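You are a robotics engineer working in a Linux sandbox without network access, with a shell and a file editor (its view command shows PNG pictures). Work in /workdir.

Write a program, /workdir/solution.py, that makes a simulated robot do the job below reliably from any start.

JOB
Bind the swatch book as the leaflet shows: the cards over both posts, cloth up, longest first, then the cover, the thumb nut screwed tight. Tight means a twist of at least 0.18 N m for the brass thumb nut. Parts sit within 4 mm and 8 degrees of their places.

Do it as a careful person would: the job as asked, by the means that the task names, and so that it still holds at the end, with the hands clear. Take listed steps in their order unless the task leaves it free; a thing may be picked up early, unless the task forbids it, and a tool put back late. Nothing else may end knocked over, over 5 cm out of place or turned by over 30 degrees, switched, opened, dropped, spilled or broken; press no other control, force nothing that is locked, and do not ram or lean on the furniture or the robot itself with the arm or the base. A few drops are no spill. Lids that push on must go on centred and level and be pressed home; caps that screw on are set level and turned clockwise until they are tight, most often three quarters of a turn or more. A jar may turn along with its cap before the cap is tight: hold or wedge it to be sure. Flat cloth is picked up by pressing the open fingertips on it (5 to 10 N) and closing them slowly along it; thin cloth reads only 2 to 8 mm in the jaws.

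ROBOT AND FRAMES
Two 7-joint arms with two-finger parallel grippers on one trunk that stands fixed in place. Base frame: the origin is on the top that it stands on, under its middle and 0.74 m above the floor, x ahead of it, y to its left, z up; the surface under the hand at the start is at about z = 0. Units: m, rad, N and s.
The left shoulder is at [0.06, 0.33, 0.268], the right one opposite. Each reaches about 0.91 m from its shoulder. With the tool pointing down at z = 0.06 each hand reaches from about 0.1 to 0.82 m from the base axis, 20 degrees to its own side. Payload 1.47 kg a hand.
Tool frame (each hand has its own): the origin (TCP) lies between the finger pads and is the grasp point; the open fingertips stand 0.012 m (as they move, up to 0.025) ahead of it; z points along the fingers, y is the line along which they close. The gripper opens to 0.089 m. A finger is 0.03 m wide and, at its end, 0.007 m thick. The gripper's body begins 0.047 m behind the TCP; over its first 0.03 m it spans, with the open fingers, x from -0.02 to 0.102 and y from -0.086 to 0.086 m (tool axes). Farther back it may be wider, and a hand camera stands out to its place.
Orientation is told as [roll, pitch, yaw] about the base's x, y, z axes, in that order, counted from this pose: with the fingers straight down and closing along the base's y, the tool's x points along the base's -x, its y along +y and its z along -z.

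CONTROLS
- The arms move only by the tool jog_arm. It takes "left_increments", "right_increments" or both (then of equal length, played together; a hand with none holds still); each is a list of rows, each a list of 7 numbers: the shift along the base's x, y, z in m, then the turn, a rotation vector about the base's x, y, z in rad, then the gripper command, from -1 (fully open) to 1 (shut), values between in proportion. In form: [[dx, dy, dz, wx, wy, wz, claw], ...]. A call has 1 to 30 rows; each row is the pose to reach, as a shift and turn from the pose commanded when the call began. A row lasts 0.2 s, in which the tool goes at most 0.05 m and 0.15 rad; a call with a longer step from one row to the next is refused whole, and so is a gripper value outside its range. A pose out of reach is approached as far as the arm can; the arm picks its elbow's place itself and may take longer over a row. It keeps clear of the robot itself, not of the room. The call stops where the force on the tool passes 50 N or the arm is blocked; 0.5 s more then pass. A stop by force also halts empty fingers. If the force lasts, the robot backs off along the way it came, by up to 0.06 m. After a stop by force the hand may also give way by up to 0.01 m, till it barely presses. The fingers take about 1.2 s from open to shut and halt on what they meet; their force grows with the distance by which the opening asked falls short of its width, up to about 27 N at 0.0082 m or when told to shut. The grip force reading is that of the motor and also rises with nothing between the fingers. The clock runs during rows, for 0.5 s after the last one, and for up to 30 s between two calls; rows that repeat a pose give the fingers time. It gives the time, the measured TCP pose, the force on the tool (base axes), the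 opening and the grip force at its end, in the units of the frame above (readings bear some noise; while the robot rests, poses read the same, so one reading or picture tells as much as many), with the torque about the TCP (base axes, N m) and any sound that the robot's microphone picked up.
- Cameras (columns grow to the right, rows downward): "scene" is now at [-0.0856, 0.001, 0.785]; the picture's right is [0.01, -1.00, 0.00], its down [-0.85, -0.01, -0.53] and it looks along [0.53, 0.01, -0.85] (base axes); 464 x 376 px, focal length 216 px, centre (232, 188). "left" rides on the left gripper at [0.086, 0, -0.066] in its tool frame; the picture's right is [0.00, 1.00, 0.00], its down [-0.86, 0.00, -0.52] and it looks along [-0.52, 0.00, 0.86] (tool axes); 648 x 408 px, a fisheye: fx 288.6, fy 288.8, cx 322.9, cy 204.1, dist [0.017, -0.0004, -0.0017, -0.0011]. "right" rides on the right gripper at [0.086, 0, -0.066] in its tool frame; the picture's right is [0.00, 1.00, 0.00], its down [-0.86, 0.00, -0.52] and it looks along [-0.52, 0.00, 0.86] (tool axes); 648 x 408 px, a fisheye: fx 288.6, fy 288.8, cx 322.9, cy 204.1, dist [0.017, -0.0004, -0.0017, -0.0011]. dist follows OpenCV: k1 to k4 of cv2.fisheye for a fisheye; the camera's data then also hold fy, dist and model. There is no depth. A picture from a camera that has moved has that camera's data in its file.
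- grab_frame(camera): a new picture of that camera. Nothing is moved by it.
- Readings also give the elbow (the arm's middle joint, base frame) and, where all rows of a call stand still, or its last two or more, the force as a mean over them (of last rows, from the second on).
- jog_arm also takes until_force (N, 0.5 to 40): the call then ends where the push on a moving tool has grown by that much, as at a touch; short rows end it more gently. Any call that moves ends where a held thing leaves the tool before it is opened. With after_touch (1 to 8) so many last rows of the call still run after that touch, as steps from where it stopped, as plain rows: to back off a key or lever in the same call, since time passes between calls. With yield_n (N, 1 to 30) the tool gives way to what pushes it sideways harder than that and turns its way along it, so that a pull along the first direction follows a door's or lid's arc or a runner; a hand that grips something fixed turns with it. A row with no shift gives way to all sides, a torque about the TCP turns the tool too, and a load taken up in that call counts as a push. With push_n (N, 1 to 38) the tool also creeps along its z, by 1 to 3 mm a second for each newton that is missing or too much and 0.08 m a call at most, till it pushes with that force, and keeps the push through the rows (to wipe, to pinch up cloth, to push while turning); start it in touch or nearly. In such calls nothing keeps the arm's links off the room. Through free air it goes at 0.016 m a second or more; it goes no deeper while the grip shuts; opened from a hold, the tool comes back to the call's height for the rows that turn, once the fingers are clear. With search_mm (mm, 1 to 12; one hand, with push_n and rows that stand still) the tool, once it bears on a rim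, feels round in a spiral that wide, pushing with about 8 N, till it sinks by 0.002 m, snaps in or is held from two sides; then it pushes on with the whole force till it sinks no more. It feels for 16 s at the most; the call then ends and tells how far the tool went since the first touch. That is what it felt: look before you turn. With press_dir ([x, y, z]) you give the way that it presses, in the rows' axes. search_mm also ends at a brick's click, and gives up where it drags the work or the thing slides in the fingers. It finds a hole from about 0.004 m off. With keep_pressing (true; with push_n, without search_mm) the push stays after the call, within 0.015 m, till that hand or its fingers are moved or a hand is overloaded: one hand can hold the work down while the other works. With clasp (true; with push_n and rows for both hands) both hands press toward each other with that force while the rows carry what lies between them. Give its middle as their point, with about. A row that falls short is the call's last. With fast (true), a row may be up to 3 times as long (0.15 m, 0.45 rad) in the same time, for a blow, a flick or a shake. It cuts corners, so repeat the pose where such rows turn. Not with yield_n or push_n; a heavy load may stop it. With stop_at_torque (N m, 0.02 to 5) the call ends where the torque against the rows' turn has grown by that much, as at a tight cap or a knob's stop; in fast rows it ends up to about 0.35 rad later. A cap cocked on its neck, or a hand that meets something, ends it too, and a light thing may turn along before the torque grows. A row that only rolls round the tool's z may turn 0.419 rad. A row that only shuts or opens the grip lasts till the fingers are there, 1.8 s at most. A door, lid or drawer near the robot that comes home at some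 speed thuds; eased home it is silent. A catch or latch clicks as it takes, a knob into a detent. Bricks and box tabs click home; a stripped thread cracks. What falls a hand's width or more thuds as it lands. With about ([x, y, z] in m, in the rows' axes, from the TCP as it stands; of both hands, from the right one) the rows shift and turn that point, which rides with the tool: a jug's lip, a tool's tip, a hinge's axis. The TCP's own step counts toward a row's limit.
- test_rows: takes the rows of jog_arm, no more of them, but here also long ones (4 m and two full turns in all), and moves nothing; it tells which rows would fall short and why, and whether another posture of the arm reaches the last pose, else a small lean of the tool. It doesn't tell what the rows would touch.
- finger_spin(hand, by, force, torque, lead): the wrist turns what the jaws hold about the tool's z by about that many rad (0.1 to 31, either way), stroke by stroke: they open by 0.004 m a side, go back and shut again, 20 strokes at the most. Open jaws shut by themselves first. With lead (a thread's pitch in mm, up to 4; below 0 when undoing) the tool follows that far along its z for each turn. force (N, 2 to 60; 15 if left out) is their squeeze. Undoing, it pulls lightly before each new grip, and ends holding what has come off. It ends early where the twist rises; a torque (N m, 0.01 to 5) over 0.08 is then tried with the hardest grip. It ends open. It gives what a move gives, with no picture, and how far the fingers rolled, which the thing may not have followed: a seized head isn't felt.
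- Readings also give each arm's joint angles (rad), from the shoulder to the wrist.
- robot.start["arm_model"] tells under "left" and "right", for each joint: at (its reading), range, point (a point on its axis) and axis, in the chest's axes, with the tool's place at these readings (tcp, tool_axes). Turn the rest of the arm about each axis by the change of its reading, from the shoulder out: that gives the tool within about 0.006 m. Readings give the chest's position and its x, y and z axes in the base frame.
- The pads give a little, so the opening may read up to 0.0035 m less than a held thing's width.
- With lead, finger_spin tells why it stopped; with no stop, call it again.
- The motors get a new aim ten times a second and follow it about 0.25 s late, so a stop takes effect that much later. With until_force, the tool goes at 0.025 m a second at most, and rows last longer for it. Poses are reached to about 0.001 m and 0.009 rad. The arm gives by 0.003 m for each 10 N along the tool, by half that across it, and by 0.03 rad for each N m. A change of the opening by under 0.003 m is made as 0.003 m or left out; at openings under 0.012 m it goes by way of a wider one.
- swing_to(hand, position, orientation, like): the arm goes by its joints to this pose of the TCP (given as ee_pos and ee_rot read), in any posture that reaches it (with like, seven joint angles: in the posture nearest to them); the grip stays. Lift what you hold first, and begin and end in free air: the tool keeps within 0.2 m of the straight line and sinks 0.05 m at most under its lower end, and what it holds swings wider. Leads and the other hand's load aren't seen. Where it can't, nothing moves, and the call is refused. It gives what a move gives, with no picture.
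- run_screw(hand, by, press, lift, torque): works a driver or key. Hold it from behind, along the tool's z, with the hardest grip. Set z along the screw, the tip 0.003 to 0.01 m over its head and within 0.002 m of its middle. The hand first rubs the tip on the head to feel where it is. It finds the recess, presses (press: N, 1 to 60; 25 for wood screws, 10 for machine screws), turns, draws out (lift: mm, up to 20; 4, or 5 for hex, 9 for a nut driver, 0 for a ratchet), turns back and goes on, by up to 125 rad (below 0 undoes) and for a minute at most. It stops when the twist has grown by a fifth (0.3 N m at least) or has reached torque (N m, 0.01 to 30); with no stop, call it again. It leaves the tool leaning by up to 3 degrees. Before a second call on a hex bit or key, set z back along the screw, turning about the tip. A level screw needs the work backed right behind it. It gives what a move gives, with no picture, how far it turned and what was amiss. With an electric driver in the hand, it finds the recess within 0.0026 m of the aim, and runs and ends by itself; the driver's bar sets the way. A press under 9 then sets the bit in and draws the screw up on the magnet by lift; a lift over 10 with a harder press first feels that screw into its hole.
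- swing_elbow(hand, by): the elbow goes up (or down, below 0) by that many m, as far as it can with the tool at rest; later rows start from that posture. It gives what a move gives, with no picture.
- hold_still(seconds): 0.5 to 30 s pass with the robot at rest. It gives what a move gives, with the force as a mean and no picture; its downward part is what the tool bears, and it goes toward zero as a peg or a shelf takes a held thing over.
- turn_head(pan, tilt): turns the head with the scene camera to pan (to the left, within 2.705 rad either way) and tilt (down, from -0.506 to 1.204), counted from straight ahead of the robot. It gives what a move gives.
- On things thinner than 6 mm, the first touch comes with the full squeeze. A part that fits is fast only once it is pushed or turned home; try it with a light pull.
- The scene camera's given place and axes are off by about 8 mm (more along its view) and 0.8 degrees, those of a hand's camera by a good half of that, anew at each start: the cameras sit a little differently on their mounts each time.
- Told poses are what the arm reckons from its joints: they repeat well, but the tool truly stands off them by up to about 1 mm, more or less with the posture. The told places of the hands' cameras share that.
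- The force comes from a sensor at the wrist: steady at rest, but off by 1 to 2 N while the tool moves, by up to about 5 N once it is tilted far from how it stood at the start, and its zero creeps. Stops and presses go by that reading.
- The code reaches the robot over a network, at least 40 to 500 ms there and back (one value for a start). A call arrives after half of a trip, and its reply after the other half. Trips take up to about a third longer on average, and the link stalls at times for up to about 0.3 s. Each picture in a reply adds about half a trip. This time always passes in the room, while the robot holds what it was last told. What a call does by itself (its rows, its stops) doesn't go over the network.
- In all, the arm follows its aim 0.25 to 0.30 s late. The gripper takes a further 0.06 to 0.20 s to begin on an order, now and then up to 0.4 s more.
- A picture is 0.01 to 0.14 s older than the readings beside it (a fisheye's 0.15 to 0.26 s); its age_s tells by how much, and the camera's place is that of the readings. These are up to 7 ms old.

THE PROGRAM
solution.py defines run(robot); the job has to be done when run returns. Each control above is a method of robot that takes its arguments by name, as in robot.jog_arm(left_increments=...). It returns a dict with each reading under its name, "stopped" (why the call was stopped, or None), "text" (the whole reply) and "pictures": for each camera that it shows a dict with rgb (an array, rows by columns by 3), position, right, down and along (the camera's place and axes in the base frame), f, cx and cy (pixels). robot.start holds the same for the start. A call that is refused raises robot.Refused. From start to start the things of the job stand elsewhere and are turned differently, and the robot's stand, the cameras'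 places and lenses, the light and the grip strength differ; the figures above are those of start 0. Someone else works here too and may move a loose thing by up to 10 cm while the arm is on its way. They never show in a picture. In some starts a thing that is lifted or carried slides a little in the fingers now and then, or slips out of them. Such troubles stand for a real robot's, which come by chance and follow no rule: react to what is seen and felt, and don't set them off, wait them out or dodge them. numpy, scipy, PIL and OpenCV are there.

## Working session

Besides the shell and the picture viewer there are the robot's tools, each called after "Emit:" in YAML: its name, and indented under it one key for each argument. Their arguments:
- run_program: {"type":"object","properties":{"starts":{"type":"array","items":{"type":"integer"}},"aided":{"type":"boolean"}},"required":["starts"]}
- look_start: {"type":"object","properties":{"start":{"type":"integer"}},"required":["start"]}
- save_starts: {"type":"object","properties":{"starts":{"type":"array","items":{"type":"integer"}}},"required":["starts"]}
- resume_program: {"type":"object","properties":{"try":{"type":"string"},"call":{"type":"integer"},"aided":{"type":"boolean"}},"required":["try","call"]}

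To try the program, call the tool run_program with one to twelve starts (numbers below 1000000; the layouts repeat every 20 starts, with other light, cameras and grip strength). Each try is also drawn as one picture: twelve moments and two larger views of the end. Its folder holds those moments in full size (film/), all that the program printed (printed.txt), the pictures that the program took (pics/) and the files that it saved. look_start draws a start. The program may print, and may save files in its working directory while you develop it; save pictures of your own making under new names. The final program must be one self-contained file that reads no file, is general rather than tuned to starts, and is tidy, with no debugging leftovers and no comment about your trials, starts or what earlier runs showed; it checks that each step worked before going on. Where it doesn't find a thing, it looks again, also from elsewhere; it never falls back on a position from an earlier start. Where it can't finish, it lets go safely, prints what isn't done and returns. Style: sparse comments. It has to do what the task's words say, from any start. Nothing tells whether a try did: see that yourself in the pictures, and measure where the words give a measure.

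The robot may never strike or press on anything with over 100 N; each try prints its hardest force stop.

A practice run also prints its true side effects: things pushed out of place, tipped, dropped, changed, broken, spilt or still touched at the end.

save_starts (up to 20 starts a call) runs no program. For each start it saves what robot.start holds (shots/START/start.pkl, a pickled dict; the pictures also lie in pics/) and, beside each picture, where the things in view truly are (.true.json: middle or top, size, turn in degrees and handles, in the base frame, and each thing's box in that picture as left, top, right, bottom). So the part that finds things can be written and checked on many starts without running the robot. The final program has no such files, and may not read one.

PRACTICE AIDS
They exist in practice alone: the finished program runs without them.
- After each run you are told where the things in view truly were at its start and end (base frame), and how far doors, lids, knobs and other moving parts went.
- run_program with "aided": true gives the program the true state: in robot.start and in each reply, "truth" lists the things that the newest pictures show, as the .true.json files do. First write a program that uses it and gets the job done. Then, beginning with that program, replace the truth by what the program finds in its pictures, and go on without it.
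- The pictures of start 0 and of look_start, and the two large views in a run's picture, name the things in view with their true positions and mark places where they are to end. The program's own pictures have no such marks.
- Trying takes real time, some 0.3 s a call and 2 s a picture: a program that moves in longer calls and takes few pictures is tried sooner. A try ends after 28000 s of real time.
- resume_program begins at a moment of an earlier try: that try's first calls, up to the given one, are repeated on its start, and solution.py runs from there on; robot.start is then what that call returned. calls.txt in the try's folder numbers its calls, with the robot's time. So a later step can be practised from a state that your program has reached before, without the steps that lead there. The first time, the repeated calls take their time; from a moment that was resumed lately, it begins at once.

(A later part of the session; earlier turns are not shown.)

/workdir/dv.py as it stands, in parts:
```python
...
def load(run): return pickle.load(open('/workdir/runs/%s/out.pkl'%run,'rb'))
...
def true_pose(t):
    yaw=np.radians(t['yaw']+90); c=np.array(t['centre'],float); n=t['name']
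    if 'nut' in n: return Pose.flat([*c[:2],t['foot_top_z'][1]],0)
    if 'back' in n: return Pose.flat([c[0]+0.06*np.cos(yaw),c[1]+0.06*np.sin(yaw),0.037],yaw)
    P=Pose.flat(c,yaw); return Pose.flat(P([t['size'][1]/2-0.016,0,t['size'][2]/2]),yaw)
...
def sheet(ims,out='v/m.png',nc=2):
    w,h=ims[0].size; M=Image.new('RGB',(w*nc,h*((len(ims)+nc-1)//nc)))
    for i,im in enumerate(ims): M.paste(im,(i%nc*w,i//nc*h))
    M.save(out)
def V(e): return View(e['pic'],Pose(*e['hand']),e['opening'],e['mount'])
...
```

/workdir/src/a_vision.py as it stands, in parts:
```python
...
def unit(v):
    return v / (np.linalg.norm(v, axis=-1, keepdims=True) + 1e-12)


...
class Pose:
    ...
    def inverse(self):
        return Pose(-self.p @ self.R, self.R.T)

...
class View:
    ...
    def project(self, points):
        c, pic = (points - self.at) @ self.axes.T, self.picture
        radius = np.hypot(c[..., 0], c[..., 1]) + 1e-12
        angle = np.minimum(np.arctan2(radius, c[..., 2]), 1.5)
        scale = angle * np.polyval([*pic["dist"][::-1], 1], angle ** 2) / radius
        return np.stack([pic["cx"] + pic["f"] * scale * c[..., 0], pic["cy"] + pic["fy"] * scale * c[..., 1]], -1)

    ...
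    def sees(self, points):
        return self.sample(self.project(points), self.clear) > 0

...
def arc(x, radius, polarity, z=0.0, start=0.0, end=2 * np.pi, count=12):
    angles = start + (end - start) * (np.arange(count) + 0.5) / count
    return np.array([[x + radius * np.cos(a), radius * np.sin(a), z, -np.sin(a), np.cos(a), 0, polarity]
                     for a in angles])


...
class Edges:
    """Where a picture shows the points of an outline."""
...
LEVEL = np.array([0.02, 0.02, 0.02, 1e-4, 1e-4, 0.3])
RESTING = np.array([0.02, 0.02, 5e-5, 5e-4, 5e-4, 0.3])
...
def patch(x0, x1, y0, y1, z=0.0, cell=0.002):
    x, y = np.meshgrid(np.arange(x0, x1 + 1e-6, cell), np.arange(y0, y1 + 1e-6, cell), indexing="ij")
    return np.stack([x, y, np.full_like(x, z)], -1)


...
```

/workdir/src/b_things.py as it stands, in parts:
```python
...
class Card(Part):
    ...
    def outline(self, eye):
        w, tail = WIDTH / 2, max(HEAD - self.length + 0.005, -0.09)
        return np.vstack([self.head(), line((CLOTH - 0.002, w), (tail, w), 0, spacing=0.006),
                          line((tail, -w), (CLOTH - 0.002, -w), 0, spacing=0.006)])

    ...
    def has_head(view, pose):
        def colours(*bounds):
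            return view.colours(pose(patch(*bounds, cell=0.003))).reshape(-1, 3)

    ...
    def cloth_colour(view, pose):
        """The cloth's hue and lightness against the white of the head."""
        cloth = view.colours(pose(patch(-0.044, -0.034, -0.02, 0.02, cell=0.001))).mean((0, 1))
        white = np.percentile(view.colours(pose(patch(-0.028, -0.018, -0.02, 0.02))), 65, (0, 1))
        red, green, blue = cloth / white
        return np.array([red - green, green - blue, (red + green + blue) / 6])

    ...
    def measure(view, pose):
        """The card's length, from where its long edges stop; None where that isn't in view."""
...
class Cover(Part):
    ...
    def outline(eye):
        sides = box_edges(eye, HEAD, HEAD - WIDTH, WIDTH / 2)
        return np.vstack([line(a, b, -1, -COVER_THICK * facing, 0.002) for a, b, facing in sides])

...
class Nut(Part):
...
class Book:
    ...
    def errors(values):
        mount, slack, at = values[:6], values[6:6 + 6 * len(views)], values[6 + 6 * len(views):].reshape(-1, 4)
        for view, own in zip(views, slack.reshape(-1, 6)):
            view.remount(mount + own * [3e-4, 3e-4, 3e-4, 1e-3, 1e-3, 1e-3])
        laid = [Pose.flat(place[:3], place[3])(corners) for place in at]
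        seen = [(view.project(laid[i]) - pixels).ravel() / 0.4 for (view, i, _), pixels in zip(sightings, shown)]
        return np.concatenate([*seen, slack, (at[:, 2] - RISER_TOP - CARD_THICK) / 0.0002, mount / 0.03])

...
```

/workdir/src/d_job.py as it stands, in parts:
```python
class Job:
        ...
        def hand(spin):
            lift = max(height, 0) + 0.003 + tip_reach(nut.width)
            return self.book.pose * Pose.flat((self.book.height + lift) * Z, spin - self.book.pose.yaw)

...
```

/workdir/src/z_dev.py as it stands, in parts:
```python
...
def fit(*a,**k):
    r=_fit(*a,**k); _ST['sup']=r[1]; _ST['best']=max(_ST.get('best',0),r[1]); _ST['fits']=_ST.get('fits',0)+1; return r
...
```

Emit:
run_program:
  starts: [0,2,4,5,10,11]
  aided: true

```text
start 0: the program ran to its end; ended at 858 s after 458 calls; force stops 0; side effects: none; picture: runs/013_start0/film.png
truly, at the start (base frame, m): green swatch card middle [0.332, 0.135, 0.038], turned -90.0 degrees; orange swatch card middle [0.434, -0.14, 0.038], turned -90.0 degrees; cream swatch card middle [0.439, 0.305, 0.038], turned -90.0 degrees; blue swatch card middle [0.315, 0.22, 0.038], turned -90.0 degrees; yellow swatch card middle [0.45, -0.055, 0.038], turned -90.0 degrees; purple swatch card middle [0.455, 0.22, 0.038], turned -90.0 degrees; teal swatch card middle [0.299, -0.055, 0.038], turned -90.0 degrees; red swatch card middle [0.293, 0.305, 0.038], turned -90.0 degrees; pink swatch card middle [0.472, 0.135, 0.038], turned -90.0 degrees; black book cover middle [0.282, -0.14, 0.04], turned -90.0 degrees; brass thumb nut middle [0.36, -0.225, 0.035], turned -90.0 degrees; swatch book back middle [0.38, 0.04, 0.061], turned -90.0 degrees; swatch work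 board middle [0.38, 0.04, 0.018], turned -90.0 degrees; swatch book leaflet middle [0.635, 0.05, 0.133], turned -89.0 degrees; teal t-shirt middle [0.527, 0.554, 0.036], its own corners (two of the hem, then the upper outer ends) [[0.519, 0.572, 0.025], [0.513, 0.552, 0.005], [0.588, 0.535, 0.005], [0.423, 0.53, 0.012]], the middle of its top edge [0.524, 0.492, 0.005], 19% lying open; sample basket middle [0.52, 0.55, 0.03], turned -90.0 degrees
truly, at the end (base frame, m): green swatch card middle [0.38, 0.04, 0.039], turned -91.0 degrees; orange swatch card middle [0.385, 0.04, 0.043], turned -90.0 degrees; cream swatch card middle [0.39, 0.04, 0.047], turned -90.0 degrees; blue swatch card middle [0.396, 0.04, 0.051], turned -90.0 degrees; yellow swatch card middle [0.401, 0.039, 0.055], turned -90.0 degrees; purple swatch card middle [0.407, 0.04, 0.059], turned -90.0 degrees; teal swatch card middle [0.412, 0.04, 0.063], turned -90.0 degrees; red swatch card middle [0.418, 0.04, 0.067], turned -92.0 degrees; pink swatch card middle [0.423, 0.04, 0.071], turned -92.0 degrees; black book cover middle [0.429, 0.039, 0.077], turned -92.0 degrees; brass thumb nut middle [0.44, 0.04, 0.088], turned -128.0 degrees; teal t-shirt middle [0.527, 0.554, 0.036], its own corners (two of the hem, then the upper outer ends) [[0.519, 0.572, 0.025], [0.513, 0.552, 0.005], [0.588, 0.535, 0.005], [0.423, 0.53, 0.012]], the middle of its top edge [0.524, 0.492, 0.005], 19% lying open; sample basket middle [0.52, 0.55, 0.03], turned -90.0 degrees; checked neckerchief middle [0.542, -0.468, 0.021], its own corners [[0.514, -0.506, 0.001], [0.441, -0.419, 0.004], [0.515, -0.406, 0.025], [0.67, -0.557, 0.001]], 26% lying open; swatch book back middle [0.38, 0.04, 0.061], turned -90.0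 degrees; swatch work board middle [0.38, 0.04, 0.018], turned -90.0 degrees
the 151 mm card is on
the 138 mm card is on
the 132 mm card is on
the 118 mm card is on
the 106 mm card is on
the 96 mm card is on
the 84 mm card is on
the 74 mm card is on
the 66 mm card is on
the cover is on
the thumb nut is tightened with 0.22 N m
the thumb nut is on

start 2: the program ran to its end; ended at 616 s after 432 calls; force stops 0; side effects: none; picture: runs/013_start2/film.png
truly, at the start (base frame, m): green swatch card middle [0.332, 0.085, 0.038], turned -90.0 degrees; orange swatch card middle [0.434, -0.19, 0.038], turned -90.0 degrees; cream swatch card middle [0.439, 0.255, 0.038], turned -90.0 degrees; blue swatch card middle [0.315, 0.17, 0.038], turned -90.0 degrees; yellow swatch card middle [0.45, -0.105, 0.038], turned -90.0 degrees; purple swatch card middle [0.455, 0.17, 0.038], turned -90.0 degrees; teal swatch card middle [0.299, -0.105, 0.038], turned -90.0 degrees; red swatch card middle [0.293, 0.255, 0.038], turned -90.0 degrees; pink swatch card middle [0.472, 0.085, 0.038], turned -90.0 degrees; black book cover middle [0.282, -0.19, 0.04], turned -90.0 degrees; brass thumb nut middle [0.36, -0.275, 0.035], turned -90.0 degrees; swatch book back middle [0.38, -0.01, 0.061], turned -90.0 degrees; swatch work board middle [0.38, -0.01, 0.018], turned -90.0 degrees; swatch book leaflet middle [0.636, 0.007, 0.133], turned -91.0 degrees; checked neckerchief middle [0.542, -0.518, 0.021], its own corners [[0.514, -0.556, 0.001], [0.441, -0.469, 0.004], [0.515, -0.456, 0.025], [0.67, -0.607, 0.001]], 26% lying open
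truly, at the end (base frame, m): green swatch card middle [0.38, -0.01, 0.039], turned -90.0 degrees; orange swatch card middle [0.385, -0.01, 0.043], turned -90.0 degrees; cream swatch card middle [0.391, -0.01, 0.047], turned -90.0 degrees; blue swatch card middle [0.397, -0.01, 0.051], turned -90.0 degrees; yellow swatch card middle [0.402, -0.01, 0.055], turned -90.0 degrees; purple swatch card middle [0.407, -0.01, 0.059], turned -90.0 degrees; teal swatch card middle [0.413, -0.01, 0.063], turned -90.0 degrees; red swatch card middle [0.418, -0.01, 0.067], turned -90.0 degrees; pink swatch card middle [0.423, -0.01, 0.071], turned -90.0 degrees; black book cover middle [0.429, -0.01, 0.077], turned -90.0 degrees; brass thumb nut middle [0.422, 0.077, 0.035], turned -105.0 degrees; teal t-shirt middle [0.527, 0.504, 0.036], its own corners (two of the hem, then the upper outer ends) [[0.519, 0.522, 0.025], [0.513, 0.502, 0.005], [0.588, 0.485, 0.005], [0.423, 0.48, 0.012]], the middle of its top edge [0.524, 0.442, 0.005], 19% lying open; sample basket middle [0.52, 0.5, 0.03], turned -90.0 degrees; checked neckerchief middle [0.542, -0.518, 0.021], its own corners [[0.514, -0.556, 0.001], [0.441, -0.469, 0.004], [0.515, -0.456, 0.025], [0.67, -0.607, 0.001]], 26% lying open; swatch book back middle [0.38, -0.01, 0.061], turned -90.0 degrees; swatch work board middle [0.38, -0.01, 0.018], turned -90.0 degrees
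the 151 mm card is on
the 140 mm card is on
the 131 mm card is on
the 118 mm card is on
the 107 mm card is on
the 96 mm card is on
the 85 mm card is on
the 74 mm card is on
the 66 mm card is on
the cover is on
Stopped: the thumb nut would not go on. Not done: the thumb nut.

start 4: the program ran to its end; ended at 779 s after 451 calls; force stops 0; side effects: none; picture: runs/013_start4/film.png
truly, at the start (base frame, m): green swatch card middle [0.332, 0.085, 0.038], turned -90.0 degrees; orange swatch card middle [0.434, -0.19, 0.038], turned -90.0 degrees; cream swatch card middle [0.439, 0.255, 0.038], turned -90.0 degrees; blue swatch card middle [0.315, 0.17, 0.038], turned -90.0 degrees; yellow swatch card middle [0.45, -0.105, 0.038], turned -90.0 degrees; purple swatch card middle [0.455, 0.17, 0.038], turned -90.0 degrees; teal swatch card middle [0.299, -0.105, 0.038], turned -90.0 degrees; red swatch card middle [0.293, 0.255, 0.038], turned -90.0 degrees; pink swatch card middle [0.472, 0.085, 0.038], turned -90.0 degrees; black book cover middle [0.282, -0.19, 0.04], turned -90.0 degrees; brass thumb nut middle [0.36, -0.275, 0.035], turned -90.0 degrees; swatch book back middle [0.38, -0.01, 0.061], turned -90.0 degrees; swatch work board middle [0.38, -0.01, 0.018], turned -90.0 degrees; swatch book leaflet middle [0.642, 0.006, 0.133], turned -91.0 degrees; checked neckerchief middle [0.542, -0.518, 0.021], its own corners [[0.514, -0.556, 0.001], [0.441, -0.469, 0.004], [0.515, -0.456, 0.025], [0.67, -0.607, 0.001]], 26% lying open
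truly, at the end (base frame, m): green swatch card middle [0.38, -0.01, 0.039], turned -90.0 degrees; orange swatch card middle [0.385, -0.01, 0.043], turned -90.0 degrees; cream swatch card middle [0.39, -0.01, 0.047], turned -90.0 degrees; blue swatch card middle [0.396, -0.01, 0.051], turned -90.0 degrees; yellow swatch card middle [0.401, -0.01, 0.055], turned -90.0 degrees; purple swatch card middle [0.407, -0.01, 0.059], turned -90.0 degrees; teal swatch card middle [0.412, -0.01, 0.063], turned -90.0 degrees; red swatch card middle [0.417, -0.01, 0.067], turned -90.0 degrees; pink swatch card middle [0.423, -0.01, 0.071], turned -90.0 degrees; black book cover middle [0.429, -0.01, 0.077], turned -90.0 degrees; brass thumb nut middle [0.44, -0.01, 0.088], turned -130.0 degrees; teal t-shirt middle [0.527, 0.504, 0.036], its own corners (two of the hem, then the upper outer ends) [[0.519, 0.522, 0.025], [0.513, 0.502, 0.005], [0.588, 0.485, 0.005], [0.423, 0.48, 0.012]], the middle of its top edge [0.524, 0.442, 0.005], 19% lying open; sample basket middle [0.52, 0.5, 0.03], turned -90.0 degrees; checked neckerchief middle [0.542, -0.518, 0.021], its own corners [[0.514, -0.556, 0.001], [0.441, -0.469, 0.004], [0.515, -0.456, 0.025], [0.67, -0.607, 0.001]], 26% lying open; swatch book back middle [0.38, -0.01, 0.061], turned -90.0 degrees; swatch work board middle [0.38, -0.01, 0.018], turned -90.0 degrees
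the 151 mm card is on
the 139 mm card is on
the 132 mm card is on
the 117 mm card is on
the 107 mm card is on
the 96 mm card is on
the 85 mm card is on
the 74 mm card is on
the 66 mm card is on
the cover is on
the thumb nut is tightened with 0.23 N m
the thumb nut is on

start 5: the program ran to its end; ended at 796 s after 421 calls; force stops 0; side effects: none; picture: runs/013_start5/film.png
truly, at the start (base frame, m): green swatch card middle [0.332, 0.085, 0.038], turned -90.0 degrees; orange swatch card middle [0.434, -0.19, 0.038], turned -90.0 degrees; cream swatch card middle [0.439, 0.255, 0.038], turned -90.0 degrees; blue swatch card middle [0.315, 0.17, 0.038], turned -90.0 degrees; yellow swatch card middle [0.45, -0.105, 0.038], turned -90.0 degrees; purple swatch card middle [0.455, 0.17, 0.038], turned -90.0 degrees; teal swatch card middle [0.299, -0.105, 0.038], turned -90.0 degrees; red swatch card middle [0.293, 0.255, 0.038], turned -90.0 degrees; pink swatch card middle [0.472, 0.085, 0.038], turned -90.0 degrees; black book cover middle [0.282, -0.19, 0.04], turned -90.0 degrees; brass thumb nut middle [0.36, -0.275, 0.035], turned -90.0 degrees; swatch book back middle [0.38, -0.01, 0.061], turned -90.0 degrees; swatch work board middle [0.38, -0.01, 0.018], turned -90.0 degrees; swatch book leaflet middle [0.639, -0.005, 0.133], turned -88.0 degrees; checked neckerchief middle [0.542, -0.518, 0.021], its own corners [[0.514, -0.556, 0.001], [0.441, -0.469, 0.004], [0.515, -0.456, 0.025], [0.67, -0.607, 0.001]], 26% lying open
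truly, at the end (base frame, m): green swatch card middle [0.38, -0.01, 0.039], turned -91.0 degrees; orange swatch card middle [0.386, -0.01, 0.043], turned -91.0 degrees; cream swatch card middle [0.391, -0.01, 0.047], turned -90.0 degrees; blue swatch card middle [0.397, -0.011, 0.051], turned -90.0 degrees; yellow swatch card middle [0.402, -0.011, 0.055], turned -90.0 degrees; purple swatch card middle [0.408, -0.01, 0.059], turned -90.0 degrees; teal swatch card middle [0.414, -0.01, 0.063], turned -90.0 degrees; red swatch card middle [0.293, 0.255, 0.038], turned -90.0 degrees; pink swatch card middle [0.472, 0.085, 0.038], turned -90.0 degrees; black book cover middle [0.282, -0.19, 0.04], turned -90.0 degrees; brass thumb nut middle [0.36, -0.275, 0.035], turned -90.0 degrees; teal t-shirt middle [0.527, 0.504, 0.036], its own corners (two of the hem, then the upper outer ends) [[0.519, 0.522, 0.025], [0.513, 0.502, 0.005], [0.588, 0.485, 0.005], [0.423, 0.48, 0.012]], the middle of its top edge [0.524, 0.442, 0.005], 19% lying open; sample basket middle [0.52, 0.5, 0.03], turned -90.0 degrees; checked neckerchief middle [0.542, -0.518, 0.021], its own corners [[0.514, -0.556, 0.001], [0.441, -0.469, 0.004], [0.515, -0.456, 0.025], [0.67, -0.607, 0.001]], 26% lying open; swatch book back middle [0.38, -0.01, 0.061], turned -90.0 degrees; swatch work board middle [0.38, -0.01, 0.018], turned -90.0 degrees
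the 150 mm card is on
the 139 mm card is on
the 131 mm card is on
the 117 mm card is on
the 106 mm card is on
the 95 mm card is on
solution.py:353: RuntimeWarning: invalid value encountered in divide
  red, green, blue = cloth / white
Stopped: the 84 mm card would not go on. Not done: the 84 mm card, the 73 mm card, the 66 mm card, the cover, the thumb nut.

start 10: the program ran to its end; ended at 819 s after 422 calls; force stops 0; side effects: none; picture: runs/013_start10/film.png
truly, at the start (base frame, m): green swatch card middle [0.332, 0.035, 0.038], turned -90.0 degrees; orange swatch card middle [0.434, -0.24, 0.038], turned -90.0 degrees; cream swatch card middle [0.439, 0.205, 0.038], turned -90.0 degrees; blue swatch card middle [0.315, 0.12, 0.038], turned -90.0 degrees; yellow swatch card middle [0.45, -0.155, 0.038], turned -90.0 degrees; purple swatch card middle [0.455, 0.12, 0.038], turned -90.0 degrees; teal swatch card middle [0.299, -0.155, 0.038], turned -90.0 degrees; red swatch card middle [0.293, 0.205, 0.038], turned -90.0 degrees; pink swatch card middle [0.472, 0.035, 0.038], turned -90.0 degrees; black book cover middle [0.282, -0.24, 0.04], turned -90.0 degrees; brass thumb nut middle [0.36, -0.325, 0.035], turned -90.0 degrees; swatch book back middle [0.38, -0.06, 0.061], turned -90.0 degrees; swatch work board middle [0.38, -0.06, 0.018], turned -90.0 degrees; swatch book leaflet middle [0.63, -0.062, 0.133], turned -91.0 degrees
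truly, at the end (base frame, m): green swatch card middle [0.38, -0.06, 0.039], turned -90.0 degrees; orange swatch card middle [0.386, -0.06, 0.043], turned -90.0 degrees; cream swatch card middle [0.391, -0.061, 0.047], turned -90.0 degrees; blue swatch card middle [0.396, -0.061, 0.051], turned -90.0 degrees; yellow swatch card middle [0.401, -0.06, 0.055], turned -90.0 degrees; purple swatch card middle [0.407, -0.06, 0.059], turned -90.0 degrees; teal swatch card middle [0.413, -0.06, 0.063], turned -90.0 degrees; red swatch card middle [0.293, 0.205, 0.038], turned -90.0 degrees; pink swatch card middle [0.472, 0.035, 0.038], turned -90.0 degrees; black book cover middle [0.282, -0.24, 0.04], turned -90.0 degrees; brass thumb nut middle [0.36, -0.325, 0.035], turned -90.0 degrees; teal t-shirt middle [0.527, 0.454, 0.036], its own corners (two of the hem, then the upper outer ends) [[0.519, 0.472, 0.025], [0.513, 0.452, 0.005], [0.588, 0.435, 0.005], [0.423, 0.43, 0.012]], the middle of its top edge [0.524, 0.392, 0.005], 19% lying open; sample basket middle [0.52, 0.45, 0.03], turned -90.0 degrees; checked neckerchief middle [0.542, -0.568, 0.021], its own corners [[0.514, -0.606, 0.001], [0.441, -0.519, 0.004], [0.515, -0.506, 0.025], [0.671, -0.657, 0.001]], 26% lying open; swatch book back middle [0.38, -0.06, 0.061], turned -90.0 degrees; swatch work board middle [0.38, -0.06, 0.018], turned -90.0 degrees
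the 150 mm card is on
the 138 mm card is on
the 131 mm card is on
the 118 mm card is on
the 107 mm card is on
the 96 mm card is on
solution.py:353: RuntimeWarning: invalid value encountered in divide
  red, green, blue = cloth / white
Stopped: the 84 mm card would not go on. Not done: the 84 mm card, the 74 mm card, the 66 mm card, the cover, the thumb nut.

start 11: the program ran to its end; ended at 405 s after 266 calls; force stops 0; side effects: none; picture: runs/013_start11/film.png
truly, at the start (base frame, m): green swatch card middle [0.332, 0.085, 0.038], turned -90.0 degrees; orange swatch card middle [0.433, -0.19, 0.038], turned -90.0 degrees; cream swatch card middle [0.439, 0.255, 0.038], turned -90.0 degrees; blue swatch card middle [0.315, 0.17, 0.038], turned -90.0 degrees; yellow swatch card middle [0.45, -0.105, 0.038], turned -90.0 degrees; purple swatch card middle [0.455, 0.17, 0.038], turned -90.0 degrees; teal swatch card middle [0.299, -0.105, 0.038], turned -90.0 degrees; red swatch card middle [0.293, 0.255, 0.038], turned -90.0 degrees; pink swatch card middle [0.472, 0.085, 0.038], turned -90.0 degrees; black book cover middle [0.282, -0.19, 0.04], turned -90.0 degrees; brass thumb nut middle [0.36, -0.275, 0.035], turned -90.0 degrees; swatch book back middle [0.38, -0.01, 0.061], turned -90.0 degrees; swatch work board middle [0.38, -0.01, 0.018], turned -90.0 degrees; swatch book leaflet middle [0.643, -0.092, 0.133], turned -90.0 degrees
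truly, at the end (base frame, m): green swatch card middle [0.38, -0.011, 0.039], turned -90.0 degrees; orange swatch card middle [0.386, -0.011, 0.043], turned -90.0 degrees; cream swatch card middle [0.391, -0.011, 0.047], turned -90.0 degrees; blue swatch card middle [0.397, -0.011, 0.051], turned -89.0 degrees; yellow swatch card middle [0.402, -0.011, 0.055], turned -89.0 degrees; purple swatch card middle [0.408, -0.011, 0.059], turned -89.0 degrees; teal swatch card middle [0.413, -0.011, 0.063], turned -89.0 degrees; red swatch card middle [0.294, 0.255, 0.038], turned -90.0 degrees; pink swatch card middle [0.472, 0.085, 0.038], turned -90.0 degrees; black book cover middle [0.282, -0.19, 0.04], turned -90.0 degrees; brass thumb nut middle [0.36, -0.275, 0.035], turned -90.0 degrees; teal t-shirt middle [0.528, 0.504, 0.036], its own corners (two of the hem, then the upper outer ends) [[0.519, 0.522, 0.025], [0.513, 0.501, 0.005], [0.588, 0.485, 0.005], [0.423, 0.48, 0.012]], the middle of its top edge [0.524, 0.442, 0.005], 19% lying open; sample basket middle [0.52, 0.5, 0.03], turned -90.0 degrees; checked neckerchief middle [0.542, -0.519, 0.021], its own corners [[0.514, -0.556, 0.001], [0.441, -0.47, 0.004], [0.515, -0.456, 0.025], [0.67, -0.607, 0.001]], 26% lying open; swatch book back middle [0.38, -0.01, 0.061], turned -90.0 degrees; swatch work board middle [0.38, -0.01, 0.018], turned -90.0 degrees
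the 151 mm card is on
the 139 mm card is on
the 132 mm card is on
the 118 mm card is on
the 107 mm card is on
the 96 mm card is on
Stopped: the 85 mm card was not found. Not done: the 85 mm card, the 74 mm card, the 66 mm card, the cover, the thumb nut.
```

```bash
cd /workdir; for s in 5 10 11; do echo == $s; grep -E '##|on_top|look_at_book' runs/013_start$s/log.txt | grep -E 'on_top|8[45] mm|search|pic.*check_seated' | cut -c1-150 | awk '/8[45] mm/{f=1} f' | head -9; done; echo; grep -E '##' runs/013_start2/log.txt | awk '/thumb nut/{f=1} f' | cut -c1-150 | head -50
```

```text
== 5
213 ## spot -> True the 84 mm card [ 327.27 -104.64   38.82]|[-0.   -0.   -0.05] (best 0.96 of 3)
215 ## spot -> True the 84 mm card [ 327.23 -104.4    38.39]|[ 0.    0.   -0.18] (best 0.94 of 3)
234   pic 78 look_at_book<check_seated<add drift [-0.22 -0.09 -0.19]
236   pic 79 look_at_book<check_seated<add drift [ 0.07 -0.03 -0.22]
236 ## on_top -> None the 84 mm card (best 0.91 of 1)
238 ## spot -> False the 84 mm card [442.04  -9.95  63.47]|[-0.28 -0.16 -0.05] (best 0.87 of 18)
240 ## spot -> False the 84 mm card [442.04  -9.95  63.47]|[-0.28 -0.16 -0.05] (best 1.00 of 18)
242 ## spot -> False the 84 mm card [442.04  -9.95  63.47]|[-0.28 -0.16 -0.05] (best 1.00 of 22)
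245 ## spot -> False the 84 mm card [442.04  -9.95  63.47]|[-0.28 -0.16 -0.05] (best 1.00 of 38)
== 10
214 ## spot -> True the 84 mm card [ 326.05 -154.4    38.5 ]|[-0.   -0.   -0.18] (best 1.00 of 2)
216 ## spot -> True the 84 mm card [ 326.38 -154.31   38.2 ]|[ 0.   0.  -0.3] (best 1.00 of 3)
235   pic 78 look_at_book<check_seated<add drift [ 0.    0.22 -0.06]
237   pic 79 look_at_book<check_seated<add drift [0.4  0.06 0.23]
237 ## on_top -> None the 84 mm card (best 0.78 of 1)
239 ## spot -> False the 84 mm card [440.54 -58.91  63.12]|[ 0.46 -0.14 -0.46] (best 0.91 of 15)
241 ## spot -> False the 84 mm card [440.54 -58.91  63.12]|[ 0.46 -0.14 -0.46] (best 1.00 of 25)
243 ## spot -> False the 84 mm card [440.54 -58.91  63.12]|[ 0.46 -0.14 -0.46] (best 1.00 of 13)
246 ## spot -> False the 84 mm card [440.54 -58.91  63.12]|[ 0.46 -0.14 -0.46] (best 1.00 of 14)
== 11
211 ## spot -> True the 85 mm card [ 326.4  -105.53   39.7 ]|[ 0.    0.   -0.23] (best 0.99 of 2)
213 ## spot -> True the 85 mm card [ 326.56 -105.49   39.33]|[ 0.    0.   -0.32] (best 0.98 of 2)
232   pic 78 look_at_book<check_seated<add drift [ 0.27 -0.15 -0.06]
234   pic 79 look_at_book<check_seated<add drift [ 0.25 -0.43 -0.29]
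234 ## on_top -> None the 85 mm card (best 0.77 of 1)
236 ## spot -> False the 85 mm card [441.87 -11.59  62.98]|[0.16 0.69 0.43] (best 0.92 of 21)
238 ## spot -> False the 85 mm card [441.87 -11.59  62.98]|[0.16 0.69 0.43] (best 1.00 of 21)
240 ## spot -> False the 85 mm card [441.87 -11.59  62.98]|[0.16 0.69 0.43] (best 1.00 of 17)
243 ## spot -> False the 85 mm card [441.87 -11.59  62.98]|[0.16 0.69 0.43] (best 1.00 of 45)

333 ## spot -> True the thumb nut [ 363.68 -274.33   38.08]|[ 0. -0. -0.] (best 1.00 of 2)
333 ## plan_grip -> ([ 363.68 -274.33   28.5 ]|[ 0. -0. -0.], 0.0460, False)  (best 0.00 of 0)
335 ## spot -> True the thumb nut [ 364.05 -274.02   37.88]|[ 0.04 -5.02  0.01] (best 0.88 of 2)
335 ## plan_grip -> ([ 364.74 -274.02   29.96]|[ 0.04 -5.02  0.01], 0.0460, True)  (best 0.00 of 0)
340 ## check_hold -> True [  0.89   0.   -16.36]|[-0.06  0.08  0.  ] (best 0.49 of 41)
340 ## pick -> True  (best 0.49 of 41)
342 ## check_hold -> True [  0.89   0.   -16.36]|[-0.06  0.08  0.  ] (best 0.48 of 41)
344 ## check_hold -> True [  0.89   0.   -16.36]|[-0.06  0.08  0.  ] (best 0.50 of 41)
350 ## lower -> True [-0.17  0.19 67.54]|[-0.06 -0.1  -0.11] (best 0.00 of 0)
351 ## check_hold -> True [  0.89   0.   -16.36]|[-0.06  0.08  0.  ] (best 0.49 of 41)
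357 ## on_top -> None the thumb nut (best 0.21 of 7)
357 ## plan_grip -> ([440.96  -8.72  91.54]|[-0.06 -0.1  -0.17], 0.0460, False)  (best 0.00 of 0)
359 ## spot -> False the thumb nut [440.94  -8.7  104.54]|[-0.06 -0.1  -0.17] (best 0.65 of 7)
361 ## spot -> True the thumb nut [423.69  77.51  42.  ]|[0. 0. 0.] (best 0.79 of 8)
361 ## search -> None  (best 0.79 of 8)
361 ## pick -> False  (best 0.79 of 8)
366 ## measure_posts -> True left [440.04  -9.4   37.  ]|[-0.   -0.   -0.06] sup 1.00 (best 1.00 of 1)
366 ## plan_grip -> ([423.69  77.51  29.  ]|[0. 0. 0.], 0.0460, False)  (best 0.00 of 0)
368 ## spot -> False the thumb nut [423.69  77.51  42.  ]|[0. 0. 0.] (best 0.94 of 17)
370 ## spot -> True the thumb nut [422.35  76.92  42.  ]|[0. 0. 0.] (best 1.00 of 7)
370 ## search -> None  (best 1.00 of 7)
370 ## pick -> False  (best 1.00 of 7)
370 ## plan_grip -> ([422.35  76.92  29.  ]|[0. 0. 0.], 0.0460, False)  (best 0.00 of 0)
372 ## spot -> False the thumb nut [422.35  76.92  42.  ]|[0. 0. 0.] (best 0.96 of 17)
374 ## spot -> True the thumb nut [423.84  76.75  35.48]|[0. 0. 0.] (best 1.00 of 2)
374 ## search -> None  (best 1.00 of 2)
374 ## pick -> False  (best 1.00 of 2)
374 ## plan_grip -> ([423.84  76.75  28.5 ]|[0. 0. 0.], 0.0460, False)  (best 0.00 of 0)
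376 ## spot -> True the thumb nut [426.8   76.91  33.46]|[ 0.22  7.18 -0.  ] (best 0.98 of 2)
376 ## plan_grip -> ([426.18  76.93  28.5 ]|[ 0.22  7.18 -0.  ], 0.0460, True)  (best 0.00 of 0)
378 ## spot -> False the thumb nut [426.8   76.91  33.46]|[ 0.22  7.18 -0.  ] (best 0.81 of 6)
381 ## spot -> True the thumb nut [425.99  76.81  32.14]|[-0.37  6.66  0.04] (best 0.96 of 1)
381 ## search -> None  (best 0.96 of 1)
381 ## pick -> False  (best 0.96 of 1)
381 ## plan_grip -> ([425.41  76.78  27.18]|[-0.37  6.66  0.04], 0.0460, True)  (best 0.00 of 0)
383 ## spot -> True the thumb nut [426.35  76.61  33.72]|[ 0.43  7.62 -0.01] (best 1.00 of 1)
383 ## plan_grip -> ([425.68  76.65  28.76]|[ 0.43  7.62 -0.01], 0.0460, True)  (best 0.00 of 0)
385 ## spot -> False the thumb nut [426.35  76.61  33.72]|[ 0.43  7.62 -0.01] (best 0.81 of 6)
388 ## spot -> True the thumb nut [426.59  76.83  30.56]|[-1.42  5.94  0.1 ] (best 1.00 of 1)
388 ## search -> None  (best 1.00 of 1)
388 ## pick -> False  (best 1.00 of 1)
388 ## plan_grip -> ([426.07  76.7   25.59]|[-1.42  5.94  0.1 ], 0.0460, True)  (best 0.00 of 0)
390 ## spot -> True the thumb nut [426.61  77.25  33.51]|[-0.38  7.26  0.03] (best 0.98 of 1)
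390 ## plan_grip -> ([425.98  77.22  28.55]|[-0.38  7.26  0.03], 0.0460, True)  (best 0.00 of 0)
392 ## spot -> False the thumb nut [426.61  77.25  33.51]|[-0.38  7.26  0.03] (best 0.85 of 6)
395 ## spot -> True the thumb nut [425.88  76.09  32.96]|[ 1.11  5.59 -0.02] (best 1.00 of 1)
395 ## search -> None  (best 1.00 of 1)
395 ## pick -> False  (best 1.00 of 1)
395 ## plan_grip -> ([425.4   76.19  27.98]|[ 1.11  5.59 -0.02], 0.0460, True)  (best 0.00 of 0)
397 ## spot -> True the thumb nut [426.36  76.79  33.14]|[-0.17  6.98  0.06] (best 0.94 of 1)
```

```bash
cd /workdir && cat > t12.py <<'E'
from dv import *
ims=[]
def crop(v,p,o,sc=5,r=200):
    E=Edges(v,o,p,2,False); ok=(np.abs(E.errors(p))<1)&(E.weight>0.3)
    im=Image.fromarray(v.picture['rgb']).resize((648*sc,408*sc),Image.BICUBIC); dr=ImageDraw.Draw(im)
    for (u,w),k,vis in zip((v.project(p(o[:,:3]))+0.5)*sc,ok,E.visible): dr.ellipse([u-1.5,w-1.5,u+1.5,w+1.5],fill=(0,255,0) if k else (255,0,0) if vis else (0,0,255))
    c=v.project(p([0,0,-0.005]))*sc; return im.crop((int(c[0])-r,int(c[1])-r,int(c[0])+r,int(c[1])+r))
if __name__=='__main__':
  for run,sel in (('013_start2',[0,1,2,4,11,12]),('013_start0',[0,1,2]),('013_start4',[0,1,2])):
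    d=load(run); i0=next(i for i,e in enumerate(d) if e['part']=='the thumb nut')-2
    for k in sel:
        e=d[i0+k]; v=V(e); T=true_pose(e['truth']['brass thumb nut']); print(run,i0+k,e['tag'],e['side'],T.p*1000,v.hand.p*1000)
        ims.append(crop(v,T,Nut.outline(T.inverse()(v.at))))
  sheet(ims,nc=4)
E
python3 t12.py
```

```text
013_start2 108 pick<add<run right [ 360. -275.   42.] [ 359.84 -274.54  140.1 ]
013_start2 109 pick<add<run right [ 360. -275.   42.] [ 362.29 -274.72   82.67]
013_start2 110 check_hold<pick<add right [ 360. -274.   42.] [ 361.65 -274.47   54.34]
013_start2 112 check_hold<thread<add right [436.  -9. 139.] [438.7   -9.32 150.17]
013_start2 119 look_at_book<add<run left [422.  77.  42.] [466.03  30.83 139.61]
013_start2 120 pick<add<run left [422.  77.  42.] [423.01  77.21 139.97]
013_start0 108 pick<add<run right [ 360. -225.   42.] [ 359.05 -225.35  139.27]
013_start0 109 pick<add<run right [ 360. -225.   42.] [ 362.05 -225.85   83.27]
013_start0 110 check_hold<pick<add right [ 360. -225.   42.] [ 358.64 -225.67   53.56]
013_start4 108 pick<add<run right [ 360. -275.   42.] [ 357.93 -274.68  140.32]
013_start4 109 pick<add<run right [ 360. -275.   42.] [ 360.33 -275.09   83.43]
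013_start4 110 check_hold<pick<add right [ 360. -274.   42.] [ 357.6 -274.5   53.8]
```

View /workdir/v/m.png

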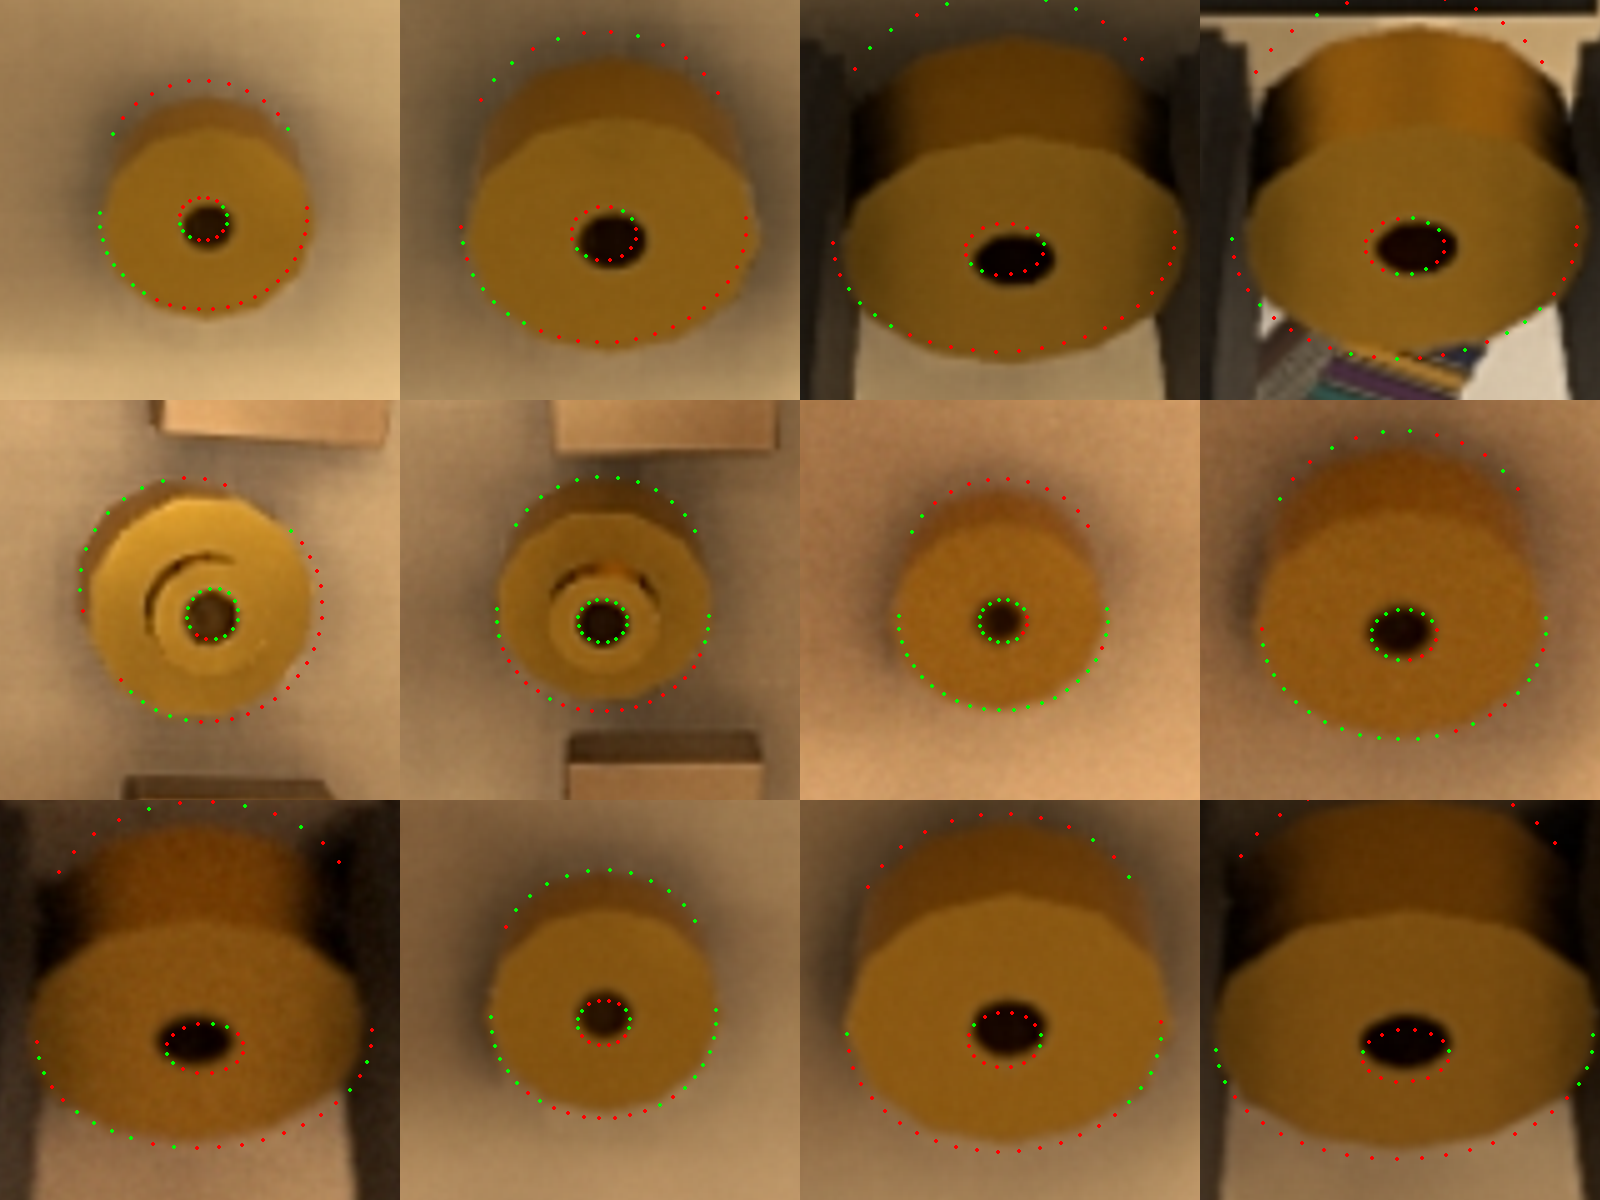

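```bash
cd /workdir && cat > t13.py <<'E'
from dv import *
runs=['012_start1','013_start0','013_start2','013_start4']
def mk(R,H,r,near_top=True):
    def outline(eye):
        near=np.arctan2(eye[1],eye[0])
        top=arc(0,R,0,0,count=36) if near_top else arc(0,R,0,0,near+1.4,near+2*np.pi-1.4,24)
        return np.vstack([top,arc(0,R,0,-H,near-1.1,near+1.1),arc(0,r,0,count=16)])
    return outline
for run in runs:
    d=load(run); i0=next(i for i,e in enumerate(d) if e['part']=='the thumb nut')-2
    vs=[V(d[i0+k]) for k in range(3)]; T=true_pose(d[i0]['truth']['brass thumb nut'])
    J,s=fit(vs[:2],mk(0.0137,0.012,0.003),T,LEVEL); print(run,'joint',(J.p-T.p)*1000,s)
    for v in vs:
        p,s=fit([v],mk(0.0137,0.012,0.003),J,RESTING)
        out=[]
        for nm,f,x0 in (('R',lambda x:arc(0,x,0,count=36),0.0137),('r',lambda x:arc(0,x,0,count=16),0.003),('H',lambda x:arc(0,0.0137,0,-x,np.pi-1,np.pi+1),0.012)):
            E=Edges(v,f(x0),p,3,False); e0=E.errors(p); E.points=f(x0+1e-4)[:,:3]; sl=(E.errors(p)-e0)/1e-4
            k=E.weight>0.3; out.append('%s %.2f (%d)'%(nm,1000*(x0-np.median((e0/sl)[k])),k.sum()))
        print('   ',out)
E
python3 t13.py
cat > t14.py <<'E'
from dv import *
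import collections
names=['green','orange','cream','blue','yellow','purple','teal','red','pink']
for run in ['013_start5','013_start10','013_start11','013_start0']:
    d=load(run); print(run)
    F=collections.defaultdict(list)
    for i,e in enumerate(d[:110]):
        v=None
        if e['tag'].startswith('calib') and i in(0,1,6,7) or e['tag'].startswith('pick') or 'check_seated' in e['tag']:
            v=V(e)
            for n in ('green','teal','blue','purple'):
                T=true_pose(e['truth'][n+' swatch card']) if n+' swatch card' in e['truth'] else None
                if T is None or unit(v.at-T.p)[2]<0.75 or not v.sees(T(patch(-0.044,0,-0.02,0.02))).all(): continue
                if any(np.linalg.norm(true_pose(t).p[:2]-T.p[:2])<0.01 and true_pose(t).p[2]>T.p[2]+0.002 for k,t in e['truth'].items() if 'card' in k or 'cover' in k): continue
                p,s=fit([v],Card.head,T,LEVEL,(8,4,2,2))
                if s<0.7: continue
                cloth = v.colours(p(patch(-0.044, -0.034, -0.02, 0.02, cell=0.001))).mean((0, 1))
                white = np.percentile(v.colours(p(patch(-0.028, -0.018, -0.02, 0.02))), 65, (0, 1))
                F[n].append((e['tag'][:5]+e['side'][0],cloth/white))
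    for n,l in F.items():
        by=collections.defaultdict(list)
        for t,c in l: by[t].append(c)
        print('  ',n,' '.join('%s%s'%(t,np.mean(c,0)) for t,c in by.items()))
E
python3 t14.py
```

```text
012_start1 joint [ 0.66 -0.02 -0.75] 0.984375
    ['R 13.70 (36)', 'r 3.08 (16)', 'H 11.07 (12)']
    ['R 13.72 (36)', 'r 3.10 (16)', 'H 11.09 (12)']
    ['R 13.79 (35)', 'r 3.16 (16)', 'H 11.39 (12)']
013_start0 joint [ 1.17 -0.39 -2.12] 0.9453125
    ['R 13.65 (36)', 'r 2.82 (16)', 'H 11.15 (12)']
    ['R 13.73 (36)', 'r 2.96 (16)', 'H 11.14 (12)']
    ['R 13.71 (36)', 'r 2.98 (16)', 'H 11.05 (12)']
013_start2 joint [ 1.71  0.75 -1.03] 0.9765625
    ['R 13.70 (36)', 'r 3.06 (16)', 'H 11.30 (12)']
    ['R 13.79 (36)', 'r 3.16 (16)', 'H 11.19 (12)']
    ['R 13.78 (36)', 'r 3.12 (16)', 'H 11.32 (11)']
013_start4 joint [-0.4   0.23 -1.14] 0.9296875
    ['R 13.67 (36)', 'r 3.05 (16)', 'H 11.12 (12)']
    ['R 13.73 (36)', 'r 3.05 (16)', 'H 10.78 (12)']
    ['R 13.75 (36)', 'r 3.08 (16)', 'H 11.20 (12)']
013_start5
   green calibl[0.39 0.41 0.32] pick<l[0.4  0.48 0.39] look_l[0.37 0.44 0.34]
   blue calibl[0.34 0.37 0.56] pick<l[0.36 0.4  0.62] look_l[0.35 0.38 0.58] pick<r[0.36 0.39 0.58]
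   purple calibl[0.46 0.29 0.48] pick<l[0.5  0.32 0.58] look_l[0.46 0.3  0.54]
   teal calibr[0.26 0.45 0.5 ] pick<r[0.27 0.49 0.57] look_r[0.26 0.47 0.53]
013_start10
   green calibl[0.35 0.4  0.31] pick<l[0.36 0.44 0.34] look_l[0.35 0.41 0.32]
   purple calibl[0.42 0.28 0.48] pick<l[0.44 0.29 0.52] look_l[0.44 0.28 0.52]
   teal calibr[0.25 0.44 0.49] pick<r[0.26 0.47 0.55] look_r[0.26 0.46 0.51]
   blue pick<l[0.32 0.36 0.56] look_l[0.32 0.36 0.56] pick<r[0.37 0.39 0.58]
013_start11
   green calibl[0.34 0.4  0.3 ] pick<l[0.38 0.45 0.36] look_l[0.36 0.42 0.32]
   blue calibl[0.33 0.37 0.56] pick<l[0.34 0.37 0.58] look_l[0.33 0.37 0.56] pick<r[0.35 0.38 0.57]
   purple calibl[0.42 0.28 0.48] pick<l[0.46 0.31 0.56] look_l[0.43 0.29 0.52]
   teal calibr[0.25 0.44 0.48] pick<r[0.25 0.45 0.51] look_r[0.25 0.46 0.51]
013_start0
   green calibl[0.39 0.41 0.32] pick<l[0.38 0.45 0.36] look_l[0.37 0.43 0.33]
   blue calibl[0.33 0.36 0.54] pick<l[0.34 0.38 0.59] look_l[0.35 0.37 0.57] pick<r[0.37 0.4  0.59]
   purple calibl[0.44 0.28 0.48] pick<l[0.49 0.32 0.57] look_l[0.44 0.29 0.53]
   teal calibr[0.26 0.44 0.48] pick<r[0.25 0.45 0.52] look_r[0.26 0.46 0.51]
```

```bash
cd /workdir && cat > t15.py <<'E'
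from dv import *
for run in ['013_start5','013_start10','013_start11','013_start0']:
    d=load(run)
    for i in (78,79,80,81):
        e=d[i]; v=V(e); T=true_pose(e['truth']['teal swatch card']); p,s=fit([v],Card.head,T,LEVEL,(8,4,2,2))
        def colours(*bounds): return v.colours(p(patch(*bounds, cell=0.003))).reshape(-1, 3)
        middle = colours(-0.018, -0.006, -0.009, 0.009); white = np.median(middle, 0)
        halves = [np.vstack([middle, colours(-0.027, 0.012, y, y + 0.012)]) for y in (-0.019, 0.007)]
        print(run,i,e['tag'][:12],'%.2f'%s,Card.has_head(v,p),[round(np.mean(np.abs(half - white).max(-1) < 0.25 * white.max()),2) for half in halves],white,np.percentile(v.image[::8, ::8, 2], 60),Card.measure(v,p),Card.cloth_colour(v,p))
E
python3 t15.py; for s in 5 10 11 0; do sed -n '/take_stock/,+11p' runs/013_start$s/log.txt | cut -c1-60 | grep -E 'the 8|the 15'; done
```

```text
013_start5 78 look_at_book 0.88 True [np.float64(0.96), np.float64(1.0)] [186.56 162.46 137.64] 112.06648 None [-0.21 -0.06  0.22]
013_start5 79 look_at_book 0.93 True [np.float64(1.0), np.float64(0.95)] [207.71 184.5  159.02] 110.238205 None [-0.2  -0.05  0.21]
013_start5 80 pick<add<run 0.87 True [np.float64(0.98), np.float64(0.98)] [141.61 118.73  94.34] 106.19742 None [-0.26 -0.11  0.26]
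013_start5 81 search_views 0.94 True [np.float64(1.0), np.float64(1.0)] [162.36 138.42 111.81] 115.10165 None [-0.23 -0.07  0.23]
013_start10 78 look_at_book 0.88 True [np.float64(0.95), np.float64(1.0)] [209.79 182.91 149.42] 119.19749 None [-0.21 -0.06  0.21]
013_start10 79 look_at_book 0.90 True [np.float64(1.0), np.float64(0.94)] [202.23 178.53 148.5 ] 104.894516 None [-0.2  -0.05  0.2 ]
013_start10 80 pick<add<run 0.90 True [np.float64(0.98), np.float64(0.98)] [181.01 154.24 118.29] 114.813965 None [-0.24 -0.09  0.24]
013_start10 81 search_views 0.93 True [np.float64(1.0), np.float64(1.0)] [172.57 147.92 114.51] 108.14096 None [-0.22 -0.06  0.22]
013_start11 78 look_at_book 0.90 True [np.float64(0.96), np.float64(0.99)] [195.21 174.73 141.05] 116.131325 None [-0.2  -0.05  0.21]
013_start11 79 look_at_book 0.90 True [np.float64(0.98), np.float64(0.94)] [202.13 183.27 152.37] 105.15672 None [-0.2  -0.05  0.2 ]
013_start11 80 pick<add<run 0.92 True [np.float64(0.99), np.float64(0.9)] [172.93 153.17 118.62] 113.57696 None [-0.2  -0.06  0.21]
013_start11 81 search_views 0.94 True [np.float64(1.0), np.float64(1.0)] [172.73 153.11 119.53] 114.16934 None [-0.22 -0.07  0.22]
013_start0 78 look_at_book 0.85 True [np.float64(0.95), np.float64(0.99)] [183.19 147.65 110.36] 104.166595 None [-0.2  -0.05  0.2 ]
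013_start0 79 look_at_book 0.89 True [np.float64(0.99), np.float64(0.95)] [217.77 180.14 143.1 ] 96.91979 None [-0.2  -0.05  0.2 ]
013_start0 80 look_at_book 0.91 True [np.float64(1.0), np.float64(0.95)] [187.53 163.36 126.76] 121.66328 None [-0.2  -0.06  0.2 ]
013_start0 81 look_at_book 0.94 True [np.float64(0.94), np.float64(0.99)] [244.37 219.96 182.55] 124.149704 None [-0.19 -0.05  0.2 ]
   the 150 mm card [393.31  84.71  38.97]|[-0.   -0.   -0.25
   the 84 mm card [ 327.44 -105.23   40.1 ]|[-0.   -0.   -0.
   the 150 mm card [392.36  34.85  38.78]|[-0.   -0.   -0.33
   the 84 mm card [ 326.99 -154.52   39.79]|[ 0.   0.  -0.1]
   the 151 mm card [393.07  83.97  39.31]|[-0.   -0.   -0.21
   the 85 mm card [ 326.42 -105.61   39.65]|[ 0.   -0.   -0.
   the 151 mm card [392.79 133.47  38.5 ]|[-0.   -0.   -0.22
   the 84 mm card [327.07 -56.43  39.87]|[ 0.   -0.   -0.26]
```

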